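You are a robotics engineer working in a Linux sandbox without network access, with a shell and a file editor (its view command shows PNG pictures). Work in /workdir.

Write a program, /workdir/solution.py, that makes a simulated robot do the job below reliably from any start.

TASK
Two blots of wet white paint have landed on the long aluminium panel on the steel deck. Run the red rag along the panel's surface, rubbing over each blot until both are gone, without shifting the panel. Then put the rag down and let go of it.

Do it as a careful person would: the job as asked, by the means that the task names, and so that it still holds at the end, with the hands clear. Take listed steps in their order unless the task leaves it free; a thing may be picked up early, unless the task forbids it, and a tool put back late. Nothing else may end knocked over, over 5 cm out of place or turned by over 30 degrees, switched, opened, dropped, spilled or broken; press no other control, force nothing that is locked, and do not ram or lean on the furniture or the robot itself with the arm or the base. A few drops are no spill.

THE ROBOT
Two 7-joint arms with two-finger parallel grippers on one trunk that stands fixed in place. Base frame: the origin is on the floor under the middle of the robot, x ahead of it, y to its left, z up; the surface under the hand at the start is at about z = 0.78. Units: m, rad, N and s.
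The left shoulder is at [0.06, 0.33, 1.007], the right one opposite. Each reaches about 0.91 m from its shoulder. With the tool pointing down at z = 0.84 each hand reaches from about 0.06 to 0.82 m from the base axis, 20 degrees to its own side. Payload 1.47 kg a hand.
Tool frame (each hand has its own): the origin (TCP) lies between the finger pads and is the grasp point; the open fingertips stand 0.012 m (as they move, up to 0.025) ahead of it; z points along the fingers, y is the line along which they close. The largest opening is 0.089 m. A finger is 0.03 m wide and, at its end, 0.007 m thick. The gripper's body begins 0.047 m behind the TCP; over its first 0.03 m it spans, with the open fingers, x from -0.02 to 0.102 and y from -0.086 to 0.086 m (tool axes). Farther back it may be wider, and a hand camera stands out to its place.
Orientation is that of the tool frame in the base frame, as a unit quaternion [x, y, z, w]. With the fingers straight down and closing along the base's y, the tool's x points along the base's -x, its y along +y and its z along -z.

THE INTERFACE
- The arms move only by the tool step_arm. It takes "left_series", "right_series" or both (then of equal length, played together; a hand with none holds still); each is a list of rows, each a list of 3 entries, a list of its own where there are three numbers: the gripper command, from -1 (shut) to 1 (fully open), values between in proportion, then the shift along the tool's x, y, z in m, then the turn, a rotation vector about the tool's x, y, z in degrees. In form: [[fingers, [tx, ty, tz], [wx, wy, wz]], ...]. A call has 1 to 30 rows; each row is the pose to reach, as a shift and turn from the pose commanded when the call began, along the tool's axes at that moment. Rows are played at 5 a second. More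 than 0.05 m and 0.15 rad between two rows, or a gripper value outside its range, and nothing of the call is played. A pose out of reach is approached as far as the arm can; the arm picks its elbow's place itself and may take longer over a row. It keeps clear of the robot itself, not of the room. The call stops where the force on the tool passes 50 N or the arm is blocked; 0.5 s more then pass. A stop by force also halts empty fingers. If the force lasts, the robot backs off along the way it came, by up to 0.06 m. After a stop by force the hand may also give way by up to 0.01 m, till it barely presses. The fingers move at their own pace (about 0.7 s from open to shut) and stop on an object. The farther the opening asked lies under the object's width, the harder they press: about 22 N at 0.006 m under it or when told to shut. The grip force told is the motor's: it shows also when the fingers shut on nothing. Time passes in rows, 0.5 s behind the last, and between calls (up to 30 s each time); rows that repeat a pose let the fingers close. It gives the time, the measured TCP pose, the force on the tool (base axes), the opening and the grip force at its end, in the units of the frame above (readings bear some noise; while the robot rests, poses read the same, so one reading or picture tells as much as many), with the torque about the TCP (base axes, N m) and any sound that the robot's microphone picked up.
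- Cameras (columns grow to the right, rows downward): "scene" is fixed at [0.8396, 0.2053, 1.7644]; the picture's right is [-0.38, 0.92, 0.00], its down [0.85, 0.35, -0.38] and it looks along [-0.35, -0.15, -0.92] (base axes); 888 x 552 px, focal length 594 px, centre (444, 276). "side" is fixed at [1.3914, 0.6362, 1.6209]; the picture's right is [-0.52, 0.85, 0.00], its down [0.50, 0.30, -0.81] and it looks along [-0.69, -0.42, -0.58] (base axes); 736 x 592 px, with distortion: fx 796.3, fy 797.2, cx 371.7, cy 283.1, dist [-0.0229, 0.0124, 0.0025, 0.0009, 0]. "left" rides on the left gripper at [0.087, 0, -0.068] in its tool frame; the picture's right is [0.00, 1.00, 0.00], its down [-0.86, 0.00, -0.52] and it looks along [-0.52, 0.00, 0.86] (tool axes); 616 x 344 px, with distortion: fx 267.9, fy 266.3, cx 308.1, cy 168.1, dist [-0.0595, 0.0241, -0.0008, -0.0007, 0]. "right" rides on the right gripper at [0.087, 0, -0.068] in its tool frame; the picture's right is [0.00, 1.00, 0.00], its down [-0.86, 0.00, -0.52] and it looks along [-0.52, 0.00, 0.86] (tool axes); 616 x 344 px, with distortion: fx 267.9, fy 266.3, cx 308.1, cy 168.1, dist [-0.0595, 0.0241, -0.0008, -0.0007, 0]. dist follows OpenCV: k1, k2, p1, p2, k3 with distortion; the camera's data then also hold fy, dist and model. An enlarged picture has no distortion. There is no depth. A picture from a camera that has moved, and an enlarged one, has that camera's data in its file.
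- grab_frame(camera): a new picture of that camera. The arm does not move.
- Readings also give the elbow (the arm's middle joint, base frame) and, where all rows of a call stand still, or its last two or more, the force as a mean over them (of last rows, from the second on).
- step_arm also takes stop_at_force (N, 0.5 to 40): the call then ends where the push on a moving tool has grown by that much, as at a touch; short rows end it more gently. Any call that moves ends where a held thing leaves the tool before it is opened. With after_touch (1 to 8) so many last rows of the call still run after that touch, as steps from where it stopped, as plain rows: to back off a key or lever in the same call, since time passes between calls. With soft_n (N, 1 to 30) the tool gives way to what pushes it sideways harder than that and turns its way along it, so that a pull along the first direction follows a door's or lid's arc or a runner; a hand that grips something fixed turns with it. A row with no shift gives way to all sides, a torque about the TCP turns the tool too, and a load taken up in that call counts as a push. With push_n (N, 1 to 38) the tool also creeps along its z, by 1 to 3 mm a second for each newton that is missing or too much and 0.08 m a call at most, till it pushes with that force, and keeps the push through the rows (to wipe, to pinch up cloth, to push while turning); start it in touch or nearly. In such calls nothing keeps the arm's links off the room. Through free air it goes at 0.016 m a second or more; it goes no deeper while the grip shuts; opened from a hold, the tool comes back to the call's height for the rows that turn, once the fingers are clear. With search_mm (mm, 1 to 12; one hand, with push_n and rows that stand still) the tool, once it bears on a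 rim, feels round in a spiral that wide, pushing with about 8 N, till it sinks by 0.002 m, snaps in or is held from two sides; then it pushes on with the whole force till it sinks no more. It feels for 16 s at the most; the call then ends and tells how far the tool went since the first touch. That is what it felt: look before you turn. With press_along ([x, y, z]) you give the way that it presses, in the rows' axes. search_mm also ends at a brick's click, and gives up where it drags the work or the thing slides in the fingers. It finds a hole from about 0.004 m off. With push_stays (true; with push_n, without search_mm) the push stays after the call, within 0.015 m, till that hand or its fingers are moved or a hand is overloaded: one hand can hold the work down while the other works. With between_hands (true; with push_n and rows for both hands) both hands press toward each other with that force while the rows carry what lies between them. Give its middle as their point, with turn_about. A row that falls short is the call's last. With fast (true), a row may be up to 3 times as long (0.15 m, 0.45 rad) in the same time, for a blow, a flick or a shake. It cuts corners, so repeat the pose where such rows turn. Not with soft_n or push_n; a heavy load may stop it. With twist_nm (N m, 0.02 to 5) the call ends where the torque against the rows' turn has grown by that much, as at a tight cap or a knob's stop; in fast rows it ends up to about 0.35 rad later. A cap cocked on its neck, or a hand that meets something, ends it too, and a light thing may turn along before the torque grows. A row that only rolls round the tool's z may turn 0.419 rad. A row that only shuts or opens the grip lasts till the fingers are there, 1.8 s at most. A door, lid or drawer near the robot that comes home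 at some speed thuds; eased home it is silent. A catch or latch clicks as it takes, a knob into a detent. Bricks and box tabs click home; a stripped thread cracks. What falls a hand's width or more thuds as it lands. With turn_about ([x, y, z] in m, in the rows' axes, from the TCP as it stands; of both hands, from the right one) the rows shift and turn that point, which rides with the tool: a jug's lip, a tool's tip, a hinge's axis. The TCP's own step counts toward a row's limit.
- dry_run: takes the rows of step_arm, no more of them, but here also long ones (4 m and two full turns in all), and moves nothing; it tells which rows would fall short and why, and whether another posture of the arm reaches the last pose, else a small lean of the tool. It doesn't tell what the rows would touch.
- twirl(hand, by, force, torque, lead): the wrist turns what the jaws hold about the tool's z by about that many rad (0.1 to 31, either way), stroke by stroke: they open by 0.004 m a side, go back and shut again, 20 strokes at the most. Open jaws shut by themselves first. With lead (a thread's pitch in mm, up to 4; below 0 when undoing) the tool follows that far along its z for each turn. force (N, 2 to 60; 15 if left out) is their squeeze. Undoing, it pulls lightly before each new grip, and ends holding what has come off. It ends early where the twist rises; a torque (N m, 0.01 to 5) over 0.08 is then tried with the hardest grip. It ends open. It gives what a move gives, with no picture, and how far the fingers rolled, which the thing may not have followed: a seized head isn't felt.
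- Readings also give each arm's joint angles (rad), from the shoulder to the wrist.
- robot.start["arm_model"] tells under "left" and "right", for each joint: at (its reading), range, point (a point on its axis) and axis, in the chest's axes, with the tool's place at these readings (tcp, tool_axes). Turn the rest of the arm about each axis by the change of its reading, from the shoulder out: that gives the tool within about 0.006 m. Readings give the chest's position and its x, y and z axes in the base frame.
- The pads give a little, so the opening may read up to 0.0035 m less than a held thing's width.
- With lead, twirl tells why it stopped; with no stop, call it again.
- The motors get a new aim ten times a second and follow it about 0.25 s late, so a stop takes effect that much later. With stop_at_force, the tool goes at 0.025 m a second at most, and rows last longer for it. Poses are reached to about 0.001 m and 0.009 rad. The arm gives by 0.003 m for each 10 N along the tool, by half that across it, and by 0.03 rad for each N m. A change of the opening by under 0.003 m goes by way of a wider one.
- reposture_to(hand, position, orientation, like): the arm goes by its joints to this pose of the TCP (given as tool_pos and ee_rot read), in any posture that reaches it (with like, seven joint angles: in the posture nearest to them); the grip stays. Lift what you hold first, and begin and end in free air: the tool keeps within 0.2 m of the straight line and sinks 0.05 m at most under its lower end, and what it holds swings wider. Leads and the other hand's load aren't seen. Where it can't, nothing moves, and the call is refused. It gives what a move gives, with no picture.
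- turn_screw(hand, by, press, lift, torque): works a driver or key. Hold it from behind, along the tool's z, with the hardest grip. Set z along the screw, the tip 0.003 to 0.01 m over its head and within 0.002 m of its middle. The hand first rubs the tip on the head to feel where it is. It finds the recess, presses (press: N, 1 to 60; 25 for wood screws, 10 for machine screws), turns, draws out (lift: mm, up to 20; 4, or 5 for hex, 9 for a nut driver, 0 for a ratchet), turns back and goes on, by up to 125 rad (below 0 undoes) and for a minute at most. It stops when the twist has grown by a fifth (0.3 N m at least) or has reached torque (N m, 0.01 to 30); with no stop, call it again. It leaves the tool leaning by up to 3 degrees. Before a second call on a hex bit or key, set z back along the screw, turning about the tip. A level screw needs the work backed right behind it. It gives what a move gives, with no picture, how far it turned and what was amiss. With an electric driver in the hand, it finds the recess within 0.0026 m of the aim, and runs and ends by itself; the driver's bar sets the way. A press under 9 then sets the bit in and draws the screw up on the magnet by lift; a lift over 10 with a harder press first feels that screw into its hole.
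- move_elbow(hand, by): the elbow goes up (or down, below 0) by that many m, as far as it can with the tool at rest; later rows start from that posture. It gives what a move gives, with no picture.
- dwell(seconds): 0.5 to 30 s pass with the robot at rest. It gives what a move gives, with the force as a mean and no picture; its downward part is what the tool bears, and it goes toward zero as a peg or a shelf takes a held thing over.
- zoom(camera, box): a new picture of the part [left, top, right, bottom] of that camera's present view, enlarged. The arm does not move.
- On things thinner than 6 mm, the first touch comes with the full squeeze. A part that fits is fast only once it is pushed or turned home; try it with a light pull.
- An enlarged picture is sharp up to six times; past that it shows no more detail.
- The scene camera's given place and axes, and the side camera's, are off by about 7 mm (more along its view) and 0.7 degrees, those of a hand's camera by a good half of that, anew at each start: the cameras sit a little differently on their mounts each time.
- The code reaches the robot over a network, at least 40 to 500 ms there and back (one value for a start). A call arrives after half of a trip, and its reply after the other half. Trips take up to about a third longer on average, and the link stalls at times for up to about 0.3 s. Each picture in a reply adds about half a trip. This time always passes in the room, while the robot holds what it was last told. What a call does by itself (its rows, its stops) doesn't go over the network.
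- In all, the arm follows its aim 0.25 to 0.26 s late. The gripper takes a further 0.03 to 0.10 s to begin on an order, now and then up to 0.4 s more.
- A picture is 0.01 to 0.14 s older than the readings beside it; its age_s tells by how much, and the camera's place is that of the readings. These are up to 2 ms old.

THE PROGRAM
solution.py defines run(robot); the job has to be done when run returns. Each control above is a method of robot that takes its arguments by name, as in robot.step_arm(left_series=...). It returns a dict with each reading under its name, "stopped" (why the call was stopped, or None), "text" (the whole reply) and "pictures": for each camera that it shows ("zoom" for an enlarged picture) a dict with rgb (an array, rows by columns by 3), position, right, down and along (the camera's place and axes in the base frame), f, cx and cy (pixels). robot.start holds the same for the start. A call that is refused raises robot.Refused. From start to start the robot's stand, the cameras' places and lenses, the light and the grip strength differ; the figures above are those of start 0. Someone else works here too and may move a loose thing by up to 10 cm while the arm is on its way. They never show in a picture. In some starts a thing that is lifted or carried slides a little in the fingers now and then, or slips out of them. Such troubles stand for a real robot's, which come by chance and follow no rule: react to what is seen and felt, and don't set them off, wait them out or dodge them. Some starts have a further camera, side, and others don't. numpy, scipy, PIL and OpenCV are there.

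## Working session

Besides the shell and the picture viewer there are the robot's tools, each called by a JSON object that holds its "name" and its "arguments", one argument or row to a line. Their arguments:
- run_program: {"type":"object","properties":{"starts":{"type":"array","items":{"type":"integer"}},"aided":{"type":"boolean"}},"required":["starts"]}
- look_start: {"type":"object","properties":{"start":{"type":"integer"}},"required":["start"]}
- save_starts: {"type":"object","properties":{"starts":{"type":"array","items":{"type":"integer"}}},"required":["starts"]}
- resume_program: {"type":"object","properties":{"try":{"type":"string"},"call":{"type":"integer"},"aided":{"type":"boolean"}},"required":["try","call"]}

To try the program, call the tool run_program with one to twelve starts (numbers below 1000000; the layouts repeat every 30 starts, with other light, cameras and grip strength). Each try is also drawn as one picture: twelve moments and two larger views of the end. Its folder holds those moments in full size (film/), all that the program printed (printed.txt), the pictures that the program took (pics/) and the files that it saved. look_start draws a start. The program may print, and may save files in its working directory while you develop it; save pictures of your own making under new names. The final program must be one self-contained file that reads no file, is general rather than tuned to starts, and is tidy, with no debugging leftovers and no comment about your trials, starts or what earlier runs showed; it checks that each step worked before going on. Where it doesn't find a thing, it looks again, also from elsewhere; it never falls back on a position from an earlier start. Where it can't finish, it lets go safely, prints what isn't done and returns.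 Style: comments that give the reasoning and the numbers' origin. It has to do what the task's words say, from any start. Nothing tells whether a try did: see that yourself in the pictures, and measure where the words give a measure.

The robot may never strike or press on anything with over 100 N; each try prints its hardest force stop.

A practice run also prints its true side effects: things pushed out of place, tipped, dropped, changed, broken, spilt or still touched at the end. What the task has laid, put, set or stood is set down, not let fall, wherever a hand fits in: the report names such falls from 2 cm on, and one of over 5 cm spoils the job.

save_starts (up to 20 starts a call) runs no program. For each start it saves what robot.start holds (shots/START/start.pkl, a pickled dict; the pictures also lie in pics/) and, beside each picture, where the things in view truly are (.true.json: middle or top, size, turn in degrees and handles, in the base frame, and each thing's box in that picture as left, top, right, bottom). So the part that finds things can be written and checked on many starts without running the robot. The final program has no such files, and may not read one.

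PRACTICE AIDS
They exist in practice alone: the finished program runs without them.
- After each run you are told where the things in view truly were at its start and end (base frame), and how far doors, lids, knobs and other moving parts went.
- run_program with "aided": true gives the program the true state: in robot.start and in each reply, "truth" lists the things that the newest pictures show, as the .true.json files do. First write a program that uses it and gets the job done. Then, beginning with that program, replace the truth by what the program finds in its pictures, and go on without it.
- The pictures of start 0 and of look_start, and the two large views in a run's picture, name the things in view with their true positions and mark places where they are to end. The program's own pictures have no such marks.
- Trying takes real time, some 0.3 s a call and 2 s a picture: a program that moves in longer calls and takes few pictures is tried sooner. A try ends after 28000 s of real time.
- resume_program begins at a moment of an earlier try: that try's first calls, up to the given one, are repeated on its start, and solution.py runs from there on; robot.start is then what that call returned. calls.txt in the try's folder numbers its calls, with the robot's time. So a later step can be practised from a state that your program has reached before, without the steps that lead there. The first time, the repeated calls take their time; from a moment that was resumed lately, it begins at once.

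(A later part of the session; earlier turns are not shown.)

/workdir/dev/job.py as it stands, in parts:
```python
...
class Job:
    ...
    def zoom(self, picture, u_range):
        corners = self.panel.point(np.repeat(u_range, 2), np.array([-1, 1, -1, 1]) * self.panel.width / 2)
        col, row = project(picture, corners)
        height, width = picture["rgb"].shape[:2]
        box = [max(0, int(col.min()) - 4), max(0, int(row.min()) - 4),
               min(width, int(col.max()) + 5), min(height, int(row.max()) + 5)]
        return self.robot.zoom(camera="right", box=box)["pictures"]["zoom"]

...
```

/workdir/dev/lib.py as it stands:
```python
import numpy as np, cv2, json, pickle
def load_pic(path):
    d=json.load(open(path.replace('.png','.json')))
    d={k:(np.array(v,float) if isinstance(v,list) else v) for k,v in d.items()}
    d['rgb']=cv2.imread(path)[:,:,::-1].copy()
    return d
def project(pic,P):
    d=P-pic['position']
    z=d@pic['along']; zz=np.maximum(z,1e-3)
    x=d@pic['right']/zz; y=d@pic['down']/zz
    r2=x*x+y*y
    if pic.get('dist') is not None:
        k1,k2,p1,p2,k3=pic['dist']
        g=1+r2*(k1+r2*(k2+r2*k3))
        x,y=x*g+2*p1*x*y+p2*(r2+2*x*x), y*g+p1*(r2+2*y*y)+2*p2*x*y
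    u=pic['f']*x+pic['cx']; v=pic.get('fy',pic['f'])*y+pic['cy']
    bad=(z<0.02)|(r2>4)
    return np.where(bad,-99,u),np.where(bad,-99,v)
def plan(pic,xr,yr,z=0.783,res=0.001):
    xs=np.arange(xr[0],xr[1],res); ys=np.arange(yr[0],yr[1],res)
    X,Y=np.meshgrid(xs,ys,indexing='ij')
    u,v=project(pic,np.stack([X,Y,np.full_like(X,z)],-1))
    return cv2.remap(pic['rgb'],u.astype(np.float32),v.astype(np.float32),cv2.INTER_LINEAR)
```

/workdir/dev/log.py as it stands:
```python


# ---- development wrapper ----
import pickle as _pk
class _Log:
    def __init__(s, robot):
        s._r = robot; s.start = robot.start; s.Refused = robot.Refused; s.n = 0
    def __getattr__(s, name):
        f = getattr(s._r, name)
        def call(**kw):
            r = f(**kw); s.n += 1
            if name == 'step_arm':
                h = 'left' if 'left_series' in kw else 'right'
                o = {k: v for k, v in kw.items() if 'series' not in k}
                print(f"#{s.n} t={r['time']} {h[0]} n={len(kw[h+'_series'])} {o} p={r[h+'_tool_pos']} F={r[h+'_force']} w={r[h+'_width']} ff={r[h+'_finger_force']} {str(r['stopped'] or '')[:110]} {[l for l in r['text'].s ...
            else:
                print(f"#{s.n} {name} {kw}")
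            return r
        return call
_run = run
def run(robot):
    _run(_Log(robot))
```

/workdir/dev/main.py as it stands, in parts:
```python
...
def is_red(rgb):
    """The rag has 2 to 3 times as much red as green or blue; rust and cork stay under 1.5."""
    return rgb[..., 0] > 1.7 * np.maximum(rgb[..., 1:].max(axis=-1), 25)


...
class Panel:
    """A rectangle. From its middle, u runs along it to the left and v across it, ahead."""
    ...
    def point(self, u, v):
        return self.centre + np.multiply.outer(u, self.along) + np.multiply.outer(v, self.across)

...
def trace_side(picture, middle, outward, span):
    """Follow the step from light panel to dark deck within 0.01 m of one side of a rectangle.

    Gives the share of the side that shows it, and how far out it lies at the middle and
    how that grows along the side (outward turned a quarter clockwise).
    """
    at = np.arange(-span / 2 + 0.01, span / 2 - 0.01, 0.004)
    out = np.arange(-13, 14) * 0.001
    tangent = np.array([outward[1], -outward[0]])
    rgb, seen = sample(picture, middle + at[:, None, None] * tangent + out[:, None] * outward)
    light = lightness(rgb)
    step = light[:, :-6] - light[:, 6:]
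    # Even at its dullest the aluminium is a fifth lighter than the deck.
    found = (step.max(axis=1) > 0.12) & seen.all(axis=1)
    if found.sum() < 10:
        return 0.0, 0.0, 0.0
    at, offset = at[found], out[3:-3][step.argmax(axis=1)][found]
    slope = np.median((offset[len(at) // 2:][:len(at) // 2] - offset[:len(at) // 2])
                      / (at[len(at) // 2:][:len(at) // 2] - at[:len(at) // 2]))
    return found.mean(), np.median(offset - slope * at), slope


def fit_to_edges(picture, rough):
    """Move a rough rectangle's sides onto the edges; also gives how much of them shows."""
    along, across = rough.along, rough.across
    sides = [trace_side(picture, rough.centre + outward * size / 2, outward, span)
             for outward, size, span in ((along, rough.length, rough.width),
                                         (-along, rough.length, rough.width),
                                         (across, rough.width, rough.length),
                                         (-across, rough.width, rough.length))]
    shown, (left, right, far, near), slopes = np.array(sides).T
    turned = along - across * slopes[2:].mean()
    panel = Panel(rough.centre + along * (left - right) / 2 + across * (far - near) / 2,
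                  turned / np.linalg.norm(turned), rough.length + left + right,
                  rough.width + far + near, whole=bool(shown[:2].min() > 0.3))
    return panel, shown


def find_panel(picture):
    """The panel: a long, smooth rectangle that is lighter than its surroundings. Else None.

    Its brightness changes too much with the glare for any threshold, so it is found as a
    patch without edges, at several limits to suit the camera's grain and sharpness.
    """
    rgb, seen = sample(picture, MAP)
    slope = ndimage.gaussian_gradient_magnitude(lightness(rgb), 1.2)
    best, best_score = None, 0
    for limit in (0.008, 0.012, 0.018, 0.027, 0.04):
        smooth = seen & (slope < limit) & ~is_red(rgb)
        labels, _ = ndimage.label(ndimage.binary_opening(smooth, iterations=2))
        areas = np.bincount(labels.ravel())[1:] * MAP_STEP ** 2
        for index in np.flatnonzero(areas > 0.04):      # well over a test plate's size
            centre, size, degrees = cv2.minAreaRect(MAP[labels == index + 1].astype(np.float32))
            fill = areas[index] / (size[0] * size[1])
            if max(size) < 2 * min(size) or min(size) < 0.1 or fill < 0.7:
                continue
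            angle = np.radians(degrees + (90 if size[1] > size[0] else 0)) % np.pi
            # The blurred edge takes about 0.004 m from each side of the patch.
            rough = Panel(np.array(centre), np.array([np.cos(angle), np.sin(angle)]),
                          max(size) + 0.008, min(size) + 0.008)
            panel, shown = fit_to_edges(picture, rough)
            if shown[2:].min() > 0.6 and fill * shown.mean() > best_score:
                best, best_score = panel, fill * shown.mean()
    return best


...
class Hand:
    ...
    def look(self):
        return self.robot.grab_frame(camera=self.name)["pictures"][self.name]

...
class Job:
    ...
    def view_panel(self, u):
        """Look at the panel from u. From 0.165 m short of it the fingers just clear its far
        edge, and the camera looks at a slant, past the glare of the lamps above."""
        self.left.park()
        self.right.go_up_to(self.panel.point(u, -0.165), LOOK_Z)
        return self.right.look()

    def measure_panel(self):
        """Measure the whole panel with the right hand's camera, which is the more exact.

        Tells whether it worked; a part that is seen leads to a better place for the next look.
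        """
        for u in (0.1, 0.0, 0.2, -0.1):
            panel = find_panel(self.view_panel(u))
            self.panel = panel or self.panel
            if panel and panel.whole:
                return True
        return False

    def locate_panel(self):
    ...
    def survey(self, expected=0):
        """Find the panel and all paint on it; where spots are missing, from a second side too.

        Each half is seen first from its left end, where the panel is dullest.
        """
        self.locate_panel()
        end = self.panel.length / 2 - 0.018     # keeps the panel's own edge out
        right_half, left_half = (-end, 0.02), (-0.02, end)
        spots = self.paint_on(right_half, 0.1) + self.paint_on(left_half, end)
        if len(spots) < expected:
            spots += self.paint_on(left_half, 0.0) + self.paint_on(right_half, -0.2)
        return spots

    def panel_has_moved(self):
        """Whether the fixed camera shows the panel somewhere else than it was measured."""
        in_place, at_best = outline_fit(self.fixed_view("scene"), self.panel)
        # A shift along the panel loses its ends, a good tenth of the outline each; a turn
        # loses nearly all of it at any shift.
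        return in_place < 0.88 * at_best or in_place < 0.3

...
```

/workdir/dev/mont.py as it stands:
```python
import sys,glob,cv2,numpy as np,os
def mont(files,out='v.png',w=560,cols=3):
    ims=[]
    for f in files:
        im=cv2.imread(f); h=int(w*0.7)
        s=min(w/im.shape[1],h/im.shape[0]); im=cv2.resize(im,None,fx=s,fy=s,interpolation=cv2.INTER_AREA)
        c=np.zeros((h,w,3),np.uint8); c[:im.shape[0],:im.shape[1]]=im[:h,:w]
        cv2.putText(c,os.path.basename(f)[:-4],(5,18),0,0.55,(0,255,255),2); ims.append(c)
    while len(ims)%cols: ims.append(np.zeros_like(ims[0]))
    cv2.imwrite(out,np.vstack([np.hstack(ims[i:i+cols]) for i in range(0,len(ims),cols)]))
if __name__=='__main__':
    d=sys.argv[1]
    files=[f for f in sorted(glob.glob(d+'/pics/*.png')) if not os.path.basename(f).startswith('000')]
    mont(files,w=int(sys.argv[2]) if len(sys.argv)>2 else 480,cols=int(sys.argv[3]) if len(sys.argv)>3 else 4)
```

View /workdir/v.png

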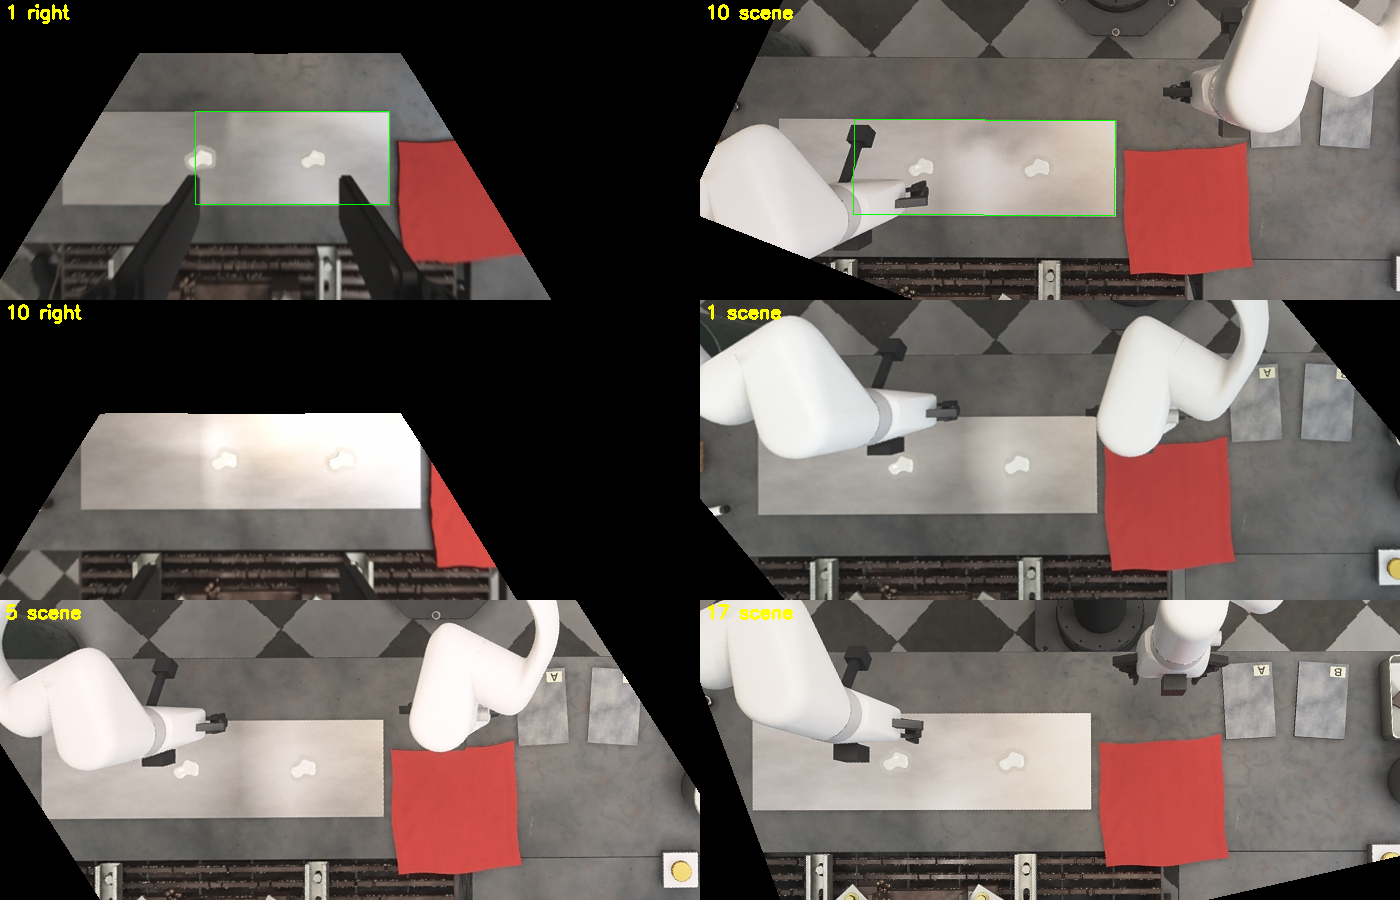

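```bash
cd /workdir && python3 - <<'E'
import re
s=open('dev/main.py').read()
s=s.replace('''    # Even at its dullest the aluminium is a fifth lighter than the deck.
    found = (step.max(axis=1) > 0.12) & seen.all(axis=1)
''','''    # Even at its dullest the aluminium is a fifth lighter than the deck. The rag's hem is no edge.
    found = (step.max(axis=1) > 0.12) & (seen & ~is_red(rgb)).all(axis=1)
''')
s=s.replace('''    panel = Panel(rough.centre + along * (left - right) / 2 + across * (far - near) / 2,
                  turned / np.linalg.norm(turned), rough.length + left + right,
                  rough.width + far + near, whole=bool(shown[:2].min() > 0.3))
    return panel, shown
''','''    panel = Panel(rough.centre + along * (left - right) / 2 + across * (far - near) / 2,
                  turned / np.linalg.norm(turned), rough.length + left + right,
                  rough.width + far + near)
    # A finger across the panel looks like an end, but then a long side runs on past it.
    runs_on = [trace_side(picture, panel.point(end * (panel.length / 2 + 0.05), side * panel.width / 2),
                          side * panel.across, 0.08)[0] for end in (-1, 1) for side in (-1, 1)]
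    panel.whole = shown[:2].min() > 0.3 and max(runs_on) < 0.7
    return panel, shown
''')
s=s.replace('''            if shown[2:].min() > 0.6 and fill * shown.mean() > best_score:
                best, best_score = panel, fill * shown.mean()
''','''            score = panel.whole + fill * shown.mean() * panel.length
            if shown[2:].min() > 0.6 and score > best_score:
                best, best_score = panel, score
''')
s=s.replace('''        Tells whether it worked; a part that is seen leads to a better place for the next look.
        """
        for u in (0.1, 0.0, 0.2, -0.1):
            panel = find_panel(self.view_panel(u))
            self.panel = panel or self.panel
            if panel and panel.whole:
                return True
        return False
''','''        Tells whether it was seen. Where the rag hides an end from every side, the last whole
        outline stands, or else the longest part.
        """
        parts = []
        for u in (0.1, 0.0, 0.2, -0.1):
            panel = find_panel(self.view_panel(u))
            if panel and panel.whole:
                self.panel = panel
                return True
            parts += [panel] if panel else []
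        if parts and not self.panel.whole:
            self.panel = max(parts, key=lambda part: part.length)
        return bool(parts)
''')
s=s.replace("in_place < 0.88 * at_best or in_place < 0.3","in_place < 0.88 * at_best or in_place < 0.5")
s=s.replace('''        if len(spots) < expected:
''','''        # A blot in the middle shows in both halves; places 0.06 m apart are different blots.
        middles = np.sort([spot[:2].mean() for spot in spots])
        if len(spots) - np.sum(np.diff(middles) < 0.06) < expected:
''')
open('dev/main.py','w').write(s)
E
python3 dev/t2.py 2>&1 | head -20 | cut -c1-130; cat dev/main.py dev/log.py > solution.py
```

```text
 0 | scene [5 2] 673x191 0.5 W | right [0 0] 674x194 0.1 - | side [-4  5] 674x191 0.5 W | 1.00/1.00 0.76/1.00 0.75/1.00 0.59/1.00 
 1 | scene none                         | right [-3  1] 655x186 0.1 - | side [-1  9] 649x193 -0.3 - | 0.81/0.81 0.66/0.81 0.56/0.8
 2 | scene [-15 -16] 674x192 -0.6 W | right [ 2 12] 669x192 -0.3 W | side [ 0 -5] 671x191 -0.1 W | 1.00/1.00 0.73/1.00 0.77/1.00 0
 3 | scene [  8 -11] 674x192 -0.4 - | right [1 0] 673x192 -0.2 - | side [ 0 39] 593x189 -0.4 - | 0.88/0.88 0.73/0.88 0.73/0.88 0.5
 4 | scene [-7 -4] 669x189 0.3 W | right [ 0 -1] 678x193 0.1 W | side [ -6 -22] 686x195 -0.1 W | 1.00/1.00 0.74/1.00 0.75/1.00 0.4
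 5 | scene none                         | right [0 5] 666x190 -0.2 W | side [-5 16] 655x191 -0.3 - | 0.80/0.80 0.60/0.80 0.70/0.80
 6 | scene [-14 -10] 679x193 -0.9 W | right [0 2] 672x191 -0.2 W | side [-14  -6] 676x193 0.0 W | 0.90/0.90 0.64/0.90 0.66/0.90 0.
 7 | scene [ -6 -11] 673x191 0.1 W | right [-3 19] 625x186 0.5 - | side [  1 105] 482x190 -0.1 - | 0.89/0.89 0.62/0.89 0.65/0.89 0
 8 | scene [ 2 -6] 678x193 -0.2 W | right [-6  2] 660x186 0.3 W | side [-3 75] 513x190 -0.1 - | 1.00/1.00 0.74/1.00 0.76/1.00 0.59
 9 | scene [7 4] 665x190 0.4 W | right [ 7 -2] 680x196 0.5 W | side none                         | 1.00/1.00 0.75/1.00 0.74/1.00 0
10 | scene [15 69] 522x190 0.2 - | right none                         | side [3 0] 668x190 0.2 - | 0.78/0.78 0.65/0.78 0.65/0.78 0
11 | scene [ 1 -4] 671x190 0.2 W | right [ 0 -2] 661x188 0.0 W | side [ 6 13] 664x189 -0.3 W | 1.00/1.00 0.75/1.00 0.75/1.00 0.61/
12 | scene [  2 -10] 675x192 0.4 W | right [-2 -2] 684x193 0.2 - | side [-4 -5] 675x192 0.2 W | 0.86/0.86 0.60/0.86 0.62/0.86 0.61
13 | scene [-5 10] 667x188 0.5 - | right [0 1] 669x191 -0.2 W | side [  4 -18] 687x192 0.4 W | 0.99/0.99 0.84/0.99 0.74/0.99 0.62/
14 | scene [0 2] 657x192 -0.4 - | right [ 2 23] 619x189 -0.3 - | side [20 14] 662x189 -0.6 W | 0.87/0.87 0.74/0.87 0.73/0.87 0.47/
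15 | scene [-5 10] 661x189 0.8 W | right [1 4] 677x194 0.1 W | side [ 1 27] 602x191 0.0 - | 1.00/1.00 0.79/1.00 0.75/1.00 0.61/1.0
16 | scene [7 5] 671x192 -0.2 - | right [0 4] 676x192 -0.1 W | side [-2 78] 507x192 0.1 - | 0.75/0.75 0.64/0.75 0.59/0.75 0.57/0.7
17 | scene none                         | right [ 5 -8] 674x191 -0.2 W | side [ 1 19] 649x192 0.2 - | 0.84/0.84 0.60/0.84 0.61/0.8
18 | scene [ 14 -14] 679x192 -0.7 W | right [ 2 -4] 676x192 -0.5 W | side [-6 19] 607x194 0.7 - | 1.00/1.00 0.74/1.00 0.77/1.00 0.
19 | scene none                         | right [ 2 -1] 689x195 -0.1 W | side [ 4 -4] 676x190 0.1 W | 0.71/0.71 0.61/0.71 0.57/0.7
```

{"name": "run_program", "arguments": {
  "starts": [20,21,22,23]
}}

```text
start 20: the program ran to its end; ended at 260 s after 123 calls; force stops 0; side effects: none; picture: runs/009_start20/film.png
truly, at the start (base frame, m): rag middle [0.652, 0.178, 0.783]; aluminium sheet middle [0.57, -0.3, 0.781], turned 0.0 degrees; steel test plate middle [0.45, 0.35, 0.783], turned -87.0 degrees; steel test plate middle [0.45, 0.495, 0.783], turned -94.0 degrees; degreaser spray bottle middle [0.92, 0.35, 0.892], turned -120.0 degrees; degreaser spray bottle trigger middle [0.935, 0.376, 0.96], turned to -0.0 degrees (shut 0.0, open 20.0); fan switch middle [0.904, 0.529, 0.856], turned to -25.0 degrees (shut -25.0, open 25.0); quench pot middle [0.61, 0.68, 0.835], turned -90.0 degrees; right cup stand middle [0.77, 0.62, 0.797], turned -90.0 degrees
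truly, at the end (base frame, m): rag middle [0.542, 0.156, 0.789]; steel test plate middle [0.45, 0.495, 0.783], turned -94.0 degrees; steel test plate middle [0.45, 0.35, 0.783], turned -87.0 degrees; small offcut middle [0.451, 0.65, 0.787], turned -40.0 degrees; scrap tin middle [0.45, 0.67, 0.802], turned -88.0 degrees; small offcut middle [0.411, 0.691, 0.787], turned -90.0 degrees; small offcut middle [0.493, 0.689, 0.787], turned 10.0 degrees; quench pot middle [0.61, 0.68, 0.835], turned -90.0 degrees
truly, parts that move: degreaser spray bottle trigger turns from 0 (shut) to 20 (open) degrees: -0 at the start, -0 to -0 on the way, -0 at the end; fan switch turns from -25 (shut) to 25 (open) degrees: -25 at the start, -25 to -25 on the way, -25 at the end; near left strap turns from 0 (shut) to 50 (open) degrees: 0 at the start, 0 to 0 on the way, 0 at the end; near right strap turns from 0 (shut) to 50 (open) degrees: -0 at the start, -0 to -0 on the way, -0 at the end
n=3 {} p=[0.6178, -0.1872, 0.8453] F=[0.7, 0.8, -0.8] w=0.0086 ff=24.5  
#99 t=210.7 r n=4 {} p=[0.5964, -0.1389, 0.8444] F=[-0.1, -0.6, -1.2] w=0.0086 ff=24.5  
#100 t=212.8 r n=13 {'stop_at_force': 3} p=[0.5962, -0.1389, 0.8191] F=[0.8, -0.2, 2.3] w=0.0086 ff=24.3 stopped in row 7 (right hand): the force on the tool changed by as much as was asked; the commanded pose now l 
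#101 t=217.9 r n=22 {'push_n': 5} p=[0.5956, -0.3095, 0.8176] F=[1.4, 1.3, 5.3] w=0.0086 ff=23.7  
#102 t=221.9 r n=17 {'push_n': 5} p=[0.5943, -0.4445, 0.8176] F=[0.3, 1.3, 4.6] w=0.0086 ff=24.5  
#103 t=223.2 r n=3 {} p=[0.5922, -0.4454, 0.8454] F=[-0.1, -0.2, -0.3] w=0.0086 ff=24.8  
#104 t=224.6 r n=4 {} p=[0.607, -0.4934, 0.8446] F=[-0.7, -0.7, -0.9] w=0.0086 ff=24.8  
#105 t=226.8 r n=13 {'stop_at_force': 3} p=[0.6077, -0.4928, 0.8198] F=[-0.4, 0.9, 1.9] w=0.0086 ff=24.2 stopped in row 7 (right hand): the force on the tool changed by as much as was asked; the commanded pose now l 
#106 t=231.8 r n=22 {'push_n': 5} p=[0.6078, -0.3223, 0.8175] F=[0.0, -2.0, 5.0] w=0.0086 ff=24.2  
#107 t=235.9 r n=17 {'push_n': 5} p=[0.6071, -0.188, 0.8176] F=[0.2, -2.0, 5.4] w=0.0086 ff=24.7  
#108 t=237.2 r n=3 {} p=[0.6067, -0.1873, 0.8454] F=[-0.6, -0.3, -0.5] w=0.0086 ff=24.4  
#109 t=242.2 r n=22 {} p=[0.5464, 0.1232, 0.8441] F=[0.5, -0.1, -0.6] w=0.0086 ff=24.8  
#110 t=243.4 r n=3 {} p=[0.5377, 0.1666, 0.8448] F=[0.4, 0.2, -0.8] w=0.0086 ff=24.1  
#111 t=245.7 r n=13 {'stop_at_force': 3} p=[0.5375, 0.1676, 0.817] F=[0.3, 0.6, 2.1] w=0.0086 ff=24.3 stopped in row 8 (right hand): the force on the tool changed by as much as was asked; the commanded pose now l 
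#112 t=247.2 r n=2 {} p=[0.537, 0.167, 0.817] F=[0.1, 0.8, 0.3] w=0.0581 ff=0.1  
#113 t=248.9 r n=5 {} p=[0.5367, 0.1662, 0.9002] F=[0.0, -1.8, 0.5] w=0.0581 ff=0.1  
#114 t=254.0 r n=22 {} p=[0.4167, -0.1533, 1.0914] F=[0.0, -1.0, 0.0] w=0.0886 ff=0.0  
#115 t=255.2 r n=3 {} p=[0.4002, -0.1952, 1.1204] F=[-0.3, 0.0, -0.9] w=0.0886 ff=0.1  
#116 grab_frame {'camera': 'right'}
#117 t=256.4 r n=1 {} p=[0.4005, -0.1959, 1.1207] F=[-1.0, -0.6, -0.1] w=0.0886 ff=0.0  
#118 grab_frame {'camera': 'right'}
#119 zoom {'camera': 'right', 'box': [52, 116, 272, 217]}
#120 t=258.8 r n=6 {} p=[0.3997, 0.0193, 1.1202] F=[0.0, 0.4, 1.0] w=0.0886 ff=0.0  
#121 grab_frame {'camera': 'right'}
#122 zoom {'camera': 'right', 'box': [99, 117, 312, 218]}
#123 grab_frame {'camera': 'scene'}
Done: no paint is left to be seen, and the rag lies beside the panel.

start 21: the program ran to its end; ended at 182 s after 75 calls; force stops 0; side effects: none; picture: runs/009_start21/film.png
truly, at the start (base frame, m): rag middle [0.702, 0.178, 0.783]; steel test plate middle [0.5, 0.35, 0.783], turned -87.0 degrees; aluminium sheet middle [0.62, -0.3, 0.781], turned 0.0 degrees; steel test plate middle [0.5, 0.495, 0.783], turned -94.0 degrees
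truly, at the end (base frame, m): rag middle [0.557, 0.148, 0.789]; steel test plate middle [0.5, 0.495, 0.783], turned -94.0 degrees; steel test plate middle [0.5, 0.35, 0.783], turned -87.0 degrees; small offcut middle [0.501, 0.65, 0.787], turned -40.0 degrees; scrap tin middle [0.5, 0.67, 0.802], turned -88.0 degrees; small offcut middle [0.461, 0.691, 0.787], turned -90.0 degrees; small offcut middle [0.543, 0.689, 0.787], turned 10.0 degrees
truly, parts that move: near left strap turns from 0 (shut) to 50 (open) degrees: 0 at the start, 0 to 0 on the way, 0 at the end; degreaser spray bottle trigger turns from 0 (shut) to 20 (open) degrees: -0 at the start, -0 to -0 on the way, -0 at the end; near right strap turns from 0 (shut) to 50 (open) degrees: -0 at the start, -0 to -0 on the way, -0 at the end
 r n=4 {} p=[0.6089, 0.0011, 0.8413] F=[-1.2, 0.0, -0.5] w=0.0071 ff=12.9  
#51 t=123.8 r n=13 {'stop_at_force': 3} p=[0.6082, 0.0007, 0.8207] F=[0.0, -0.2, 2.2] w=0.0071 ff=12.5 stopped in row 7 (right hand): the force on the tool changed by as much as was asked; the commanded pose now l 
#52 t=129.1 r n=22 {'push_n': 5} p=[0.6076, -0.1712, 0.8167] F=[1.4, 1.6, 5.7] w=0.0071 ff=12.9  
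#53 t=134.4 r n=22 {'push_n': 5} p=[0.6065, -0.3473, 0.8171] F=[-0.4, 1.5, 3.9] w=0.0071 ff=13.0  
#54 t=137.3 r n=10 {'push_n': 5} p=[0.6068, -0.4255, 0.8168] F=[-1.3, 1.2, 4.8] w=0.0071 ff=13.3  
#55 t=138.8 r n=3 {} p=[0.6064, -0.4266, 0.8448] F=[0.3, 0.2, 0.4] w=0.0071 ff=13.0  
#56 t=140.6 r n=4 {} p=[0.6201, -0.4741, 0.8442] F=[-1.0, -0.2, -0.1] w=0.0071 ff=12.9  
#57 t=143.0 r n=13 {'stop_at_force': 3} p=[0.6212, -0.4759, 0.8163] F=[-0.3, -0.2, 2.1] w=0.0071 ff=12.5 stopped in row 8 (right hand): the force on the tool changed by as much as was asked; the commanded pose now l 
#58 t=148.3 r n=22 {'push_n': 5} p=[0.6206, -0.3017, 0.8148] F=[-0.4, -1.0, 5.3] w=0.0071 ff=12.6  
#59 t=153.7 r n=22 {'push_n': 5} p=[0.6205, -0.1288, 0.8146] F=[0.0, -1.6, 5.1] w=0.0071 ff=12.0  
#60 t=156.6 r n=10 {'push_n': 5} p=[0.6201, -0.0501, 0.8149] F=[-0.5, -1.0, 4.5] w=0.0071 ff=12.9  
#61 t=158.1 r n=3 {} p=[0.6193, -0.0491, 0.8422] F=[0.6, -0.4, 0.1] w=0.0071 ff=12.7  
#62 t=162.2 r n=16 {} p=[0.5369, 0.1675, 0.8418] F=[0.2, 0.6, 0.1] w=0.0071 ff=12.8  
#63 t=164.6 r n=13 {'stop_at_force': 3} p=[0.538, 0.1687, 0.8195] F=[-0.4, -0.4, 1.9] w=0.0071 ff=13.1 stopped in row 7 (right hand): the force on the tool changed by as much as was asked; the commanded pose now l 
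#64 t=165.9 r n=2 {} p=[0.5376, 0.1676, 0.8197] F=[0.0, 0.2, 0.1] w=0.0575 ff=0.0  
#65 t=167.8 r n=5 {} p=[0.5377, 0.1668, 0.9007] F=[0.6, 0.7, -0.3] w=0.0575 ff=0.1  
#66 t=173.1 r n=22 {} p=[0.4646, -0.1565, 1.0933] F=[-0.2, 0.1, 0.3] w=0.089 ff=0.1  
#67 t=174.6 r n=3 {} p=[0.4573, -0.2019, 1.122] F=[-0.6, -0.5, 0.8] w=0.089 ff=0.1  
#68 grab_frame {'camera': 'right'}
#69 t=176.5 r n=1 {} p=[0.4562, -0.2019, 1.1194] F=[-0.4, 0.2, 0.0] w=0.089 ff=0.1  
#70 grab_frame {'camera': 'right'}
#71 zoom {'camera': 'right', 'box': [50, 116, 274, 218]}
#72 t=179.9 r n=6 {} p=[0.4556, 0.0189, 1.1203] F=[0.2, -0.5, -0.6] w=0.089 ff=0.0  
#73 grab_frame {'camera': 'right'}
#74 zoom {'camera': 'right', 'box': [95, 116, 314, 219]}
#75 grab_frame {'camera': 'scene'}
Done: no paint is left to be seen, and the rag lies beside the panel.

start 22: the program ran to its end; ended at 270 s after 134 calls; force stops 0; side effects: none; picture: runs/009_start22/film.png
truly, at the start (base frame, m): rag middle [0.652, 0.178, 0.783]; aluminium sheet middle [0.57, -0.3, 0.781], turned 0.0 degrees; steel test plate middle [0.45, 0.35, 0.783], turned -87.0 degrees; steel test plate middle [0.45, 0.495, 0.783], turned -94.0 degrees
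truly, at the end (base frame, m): rag middle [0.513, 0.15, 0.798]; steel test plate middle [0.45, 0.495, 0.783], turned -94.0 degrees; steel test plate middle [0.45, 0.35, 0.783], turned -87.0 degrees; scrap tin middle [0.45, 0.67, 0.802], turned -88.0 degrees; small offcut middle [0.411, 0.691, 0.787], turned -90.0 degrees; small offcut middle [0.493, 0.689, 0.787], turned 10.0 degrees; quench pot middle [0.61, 0.68, 0.835], turned -90.0 degrees
truly, parts that move: degreaser spray bottle trigger turns from 0 (shut) to 20 (open) degrees: -0 at the start, -0 to -0 on the way, -0 at the end; near left strap turns from 0 (shut) to 50 (open) degrees: 0 at the start, 0 to 0 on the way, 0 at the end; near right strap turns from 0 (shut) to 50 (open) degrees: -0 at the start, -0 to -0 on the way, -0 at the end
nd): the force on the tool changed by as much as was asked; the commanded pose now l 
#110 t=223.6 r n=22 {'push_n': 5} p=[0.6122, -0.3895, 0.8231] F=[0.7, -1.7, 4.1] w=0.0104 ff=27.7  
#111 t=225.0 r n=3 {} p=[0.6112, -0.3892, 0.8498] F=[0.5, 0.2, 0.4] w=0.0104 ff=27.6  
#112 t=226.4 r n=4 {} p=[0.5874, -0.3404, 0.8493] F=[-0.5, -0.2, -0.1] w=0.0104 ff=27.8  
#113 t=228.4 r n=14 {'stop_at_force': 3} p=[0.5884, -0.3391, 0.8285] F=[-0.8, -0.6, 1.6] w=0.0104 ff=27.7 stopped in row 7 (right hand): the force on the tool changed by as much as was asked; the commanded pose now l 
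#114 t=233.5 r n=22 {'push_n': 5} p=[0.5862, -0.5123, 0.8225] F=[-0.3, 1.1, 4.0] w=0.0104 ff=28.1  
#115 t=234.8 r n=3 {} p=[0.5849, -0.5131, 0.848] F=[-0.2, 0.1, -0.4] w=0.0104 ff=28.2  
#116 t=236.2 r n=4 {} p=[0.5993, -0.5617, 0.8484] F=[0.3, -0.2, -1.0] w=0.0104 ff=27.9  
#117 t=238.3 r n=14 {'stop_at_force': 3} p=[0.6, -0.5621, 0.8248] F=[0.5, -0.3, 2.1] w=0.0104 ff=28.2 stopped in row 7 (right hand): the force on the tool changed by as much as was asked; the commanded pose now l 
#118 t=243.4 r n=22 {'push_n': 5} p=[0.5982, -0.3906, 0.8229] F=[0.8, 0.1, 4.6] w=0.0104 ff=28.0  
#119 t=244.6 r n=3 {} p=[0.5971, -0.3889, 0.8509] F=[-0.4, -0.1, 0.4] w=0.0104 ff=28.2  
#120 t=249.7 r n=22 {} p=[0.5628, -0.0683, 0.8505] F=[-0.5, -0.3, -0.2] w=0.0104 ff=28.0  
#121 t=253.6 r n=16 {} p=[0.5372, 0.1638, 0.8507] F=[0.3, -0.6, 0.0] w=0.0104 ff=28.1  
#122 t=255.8 r n=15 {'stop_at_force': 3} p=[0.5364, 0.1663, 0.8239] F=[0.0, 0.0, 1.5] w=0.0104 ff=27.8 stopped in row 8 (right hand): the force on the tool changed by as much as was asked; the commanded pose now l 
#123 t=257.4 r n=2 {} p=[0.5366, 0.165, 0.8241] F=[-0.4, 0.9, 0.0] w=0.058 ff=0.0  
#124 t=259.0 r n=4 {} p=[0.5357, 0.1645, 0.8991] F=[0.1, 0.3, -0.9] w=0.058 ff=0.0  
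#125 t=264.2 r n=22 {} p=[0.4225, -0.1518, 1.0944] F=[-0.5, 0.2, -0.5] w=0.0887 ff=0.0  
#126 t=265.4 r n=3 {} p=[0.406, -0.1961, 1.1213] F=[0.9, 0.3, -0.5] w=0.0887 ff=0.0  
#127 grab_frame {'camera': 'right'}
#128 t=266.7 r n=1 {} p=[0.4048, -0.1963, 1.1195] F=[0.4, 0.2, 0.8] w=0.0887 ff=0.2  
#129 grab_frame {'camera': 'right'}
#130 zoom {'camera': 'right', 'box': [51, 116, 271, 216]}
#131 t=269.0 r n=6 {} p=[0.4031, 0.019, 1.1193] F=[0.8, -0.3, -0.3] w=0.0887 ff=0.1  
#132 grab_frame {'camera': 'right'}
#133 zoom {'camera': 'right', 'box': [98, 120, 310, 219]}
#134 grab_frame {'camera': 'scene'}
Done: no paint is left to be seen, and the rag lies beside the panel.

start 23: the program ran to its end; ended at 323 s after 154 calls; force stops 0; side effects: none; picture: runs/009_start23/film.png
truly, at the start (base frame, m): rag middle [0.702, 0.178, 0.783]; aluminium sheet middle [0.62, -0.3, 0.781], turned 0.0 degrees; steel test plate middle [0.5, 0.35, 0.783], turned -87.0 degrees; near left strap middle [0.927, -0.116, 0.805], turned to 0.0 degrees (shut 0.0, open 50.0); steel test plate middle [0.5, 0.495, 0.783], turned -94.0 degrees; near left strap nut middle [0.942, -0.093, 0.812], turned -90.0 degrees
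truly, at the end (base frame, m): rag middle [0.563, 0.144, 0.794]; steel test plate middle [0.5, 0.495, 0.783], turned -94.0 degrees; steel test plate middle [0.5, 0.35, 0.783], turned -87.0 degrees; small offcut middle [0.501, 0.65, 0.787], turned -40.0 degrees; scrap tin middle [0.5, 0.67, 0.802], turned -88.0 degrees; small offcut middle [0.461, 0.691, 0.787], turned -90.0 degrees; small offcut middle [0.543, 0.689, 0.787], turned 10.0 degrees
truly, parts that move: near left strap turns from 0 (shut) to 50 (open) degrees: 0 at the start, 0 to 0 on the way, 0 at the end; near right strap turns from 0 (shut) to 50 (open) degrees: -0 at the start, -0 to -0 on the way, -0 at the end
=278.2 r n=3 {} p=[0.6656, -0.449, 0.8462] F=[0.0, -0.4, 0.3] w=0.0087 ff=27.3  
#131 t=279.6 r n=4 {} p=[0.6421, -0.3962, 0.8465] F=[0.4, -0.2, -0.2] w=0.0087 ff=27.3  
#132 t=281.5 r n=14 {'stop_at_force': 3} p=[0.6424, -0.3974, 0.8255] F=[0.1, 0.4, 2.8] w=0.0087 ff=27.6 stopped in row 7 (right hand): the force on the tool changed by as much as was asked; the commanded pose now l 
#133 t=285.5 r n=17 {'push_n': 5} p=[0.6423, -0.5317, 0.8232] F=[-0.5, 1.6, 5.4] w=0.0087 ff=27.8  
#134 t=286.8 r n=3 {} p=[0.641, -0.5317, 0.8495] F=[-0.6, 0.6, 0.0] w=0.0087 ff=27.6  
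#135 t=288.2 r n=4 {} p=[0.6547, -0.5826, 0.85] F=[-0.3, 0.4, -0.2] w=0.0087 ff=27.4  
#136 t=290.4 r n=14 {'stop_at_force': 3} p=[0.6556, -0.5824, 0.8233] F=[0.7, -0.3, 1.5] w=0.0087 ff=27.4 stopped in row 8 (right hand): the force on the tool changed by as much as was asked; the commanded pose now l 
#137 t=294.4 r n=17 {'push_n': 5} p=[0.6547, -0.4474, 0.82] F=[-0.3, -1.7, 5.3] w=0.0087 ff=27.5  
#138 t=295.6 r n=3 {} p=[0.654, -0.4473, 0.8464] F=[0.3, 0.1, -0.7] w=0.0087 ff=27.0  
#139 t=300.6 r n=22 {} p=[0.5937, -0.1285, 0.8458] F=[0.4, -0.1, -0.8] w=0.0087 ff=27.9  
#140 t=305.2 r n=20 {} p=[0.5382, 0.1659, 0.848] F=[0.8, 0.7, 0.7] w=0.0087 ff=27.4  
#141 t=307.4 r n=14 {'stop_at_force': 3} p=[0.538, 0.1663, 0.8221] F=[0.9, -0.3, 2.5] w=0.0087 ff=27.6 stopped in row 8 (right hand): the force on the tool changed by as much as was asked; the commanded pose now l 
#142 t=308.4 r n=2 {} p=[0.5381, 0.1656, 0.8218] F=[-0.7, 0.0, 0.2] w=0.0581 ff=0.0  
#143 t=309.9 r n=4 {} p=[0.5377, 0.1636, 0.9007] F=[0.2, 0.6, -0.1] w=0.0575 ff=0.0  
#144 t=314.9 r n=22 {} p=[0.4609, -0.1611, 1.0925] F=[0.3, 1.1, -0.2] w=0.0885 ff=0.1  
#145 t=316.2 r n=3 {} p=[0.4543, -0.2081, 1.1194] F=[1.0, -1.0, 0.8] w=0.0885 ff=0.0  
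#146 reposture_to {'hand': 'right', 'position': [0.45207699230685827, -0.20693180846001072, 1.12], 'like': [-0.984, 0.661, 1.543, 1.857, -0.684, 1.33, -2.398], 'orientation': [0.0, 1.0, 0.0, 0.0]}
#147 grab_frame {'camera': 'right'}
#148 t=320.1 r n=1 {} p=[0.4523, -0.207, 1.1202] F=[-0.4, 0.3, 0.4] w=0.0885 ff=0.0  
#149 grab_frame {'camera': 'right'}
#150 zoom {'camera': 'right', 'box': [47, 115, 272, 217]}
#151 t=322.2 r n=6 {} p=[0.4536, 0.0157, 1.1198] F=[0.0, -0.5, 0.2] w=0.0885 ff=0.1  
#152 grab_frame {'camera': 'right'}
#153 zoom {'camera': 'right', 'box': [95, 116, 314, 220]}
#154 grab_frame {'camera': 'scene'}
Done: no paint is left to be seen, and the rag lies beside the panel.
```

```bash
cd /workdir && python3 - <<'E'
import sys,glob
sys.path.insert(0,'dev')
from mont import mont
fs=[]
for s in (20,21,22,23):
    z=sorted(glob.glob(f'runs/009_start{s}/pics/*zoom.png'))
    print(s,len(z))
    fs+= (z+[z[-1]]*8)[:8] if False else z[-4:]
mont(fs,w=480,cols=4)
E
```

```text
20 6
21 4
22 6
23 6
```

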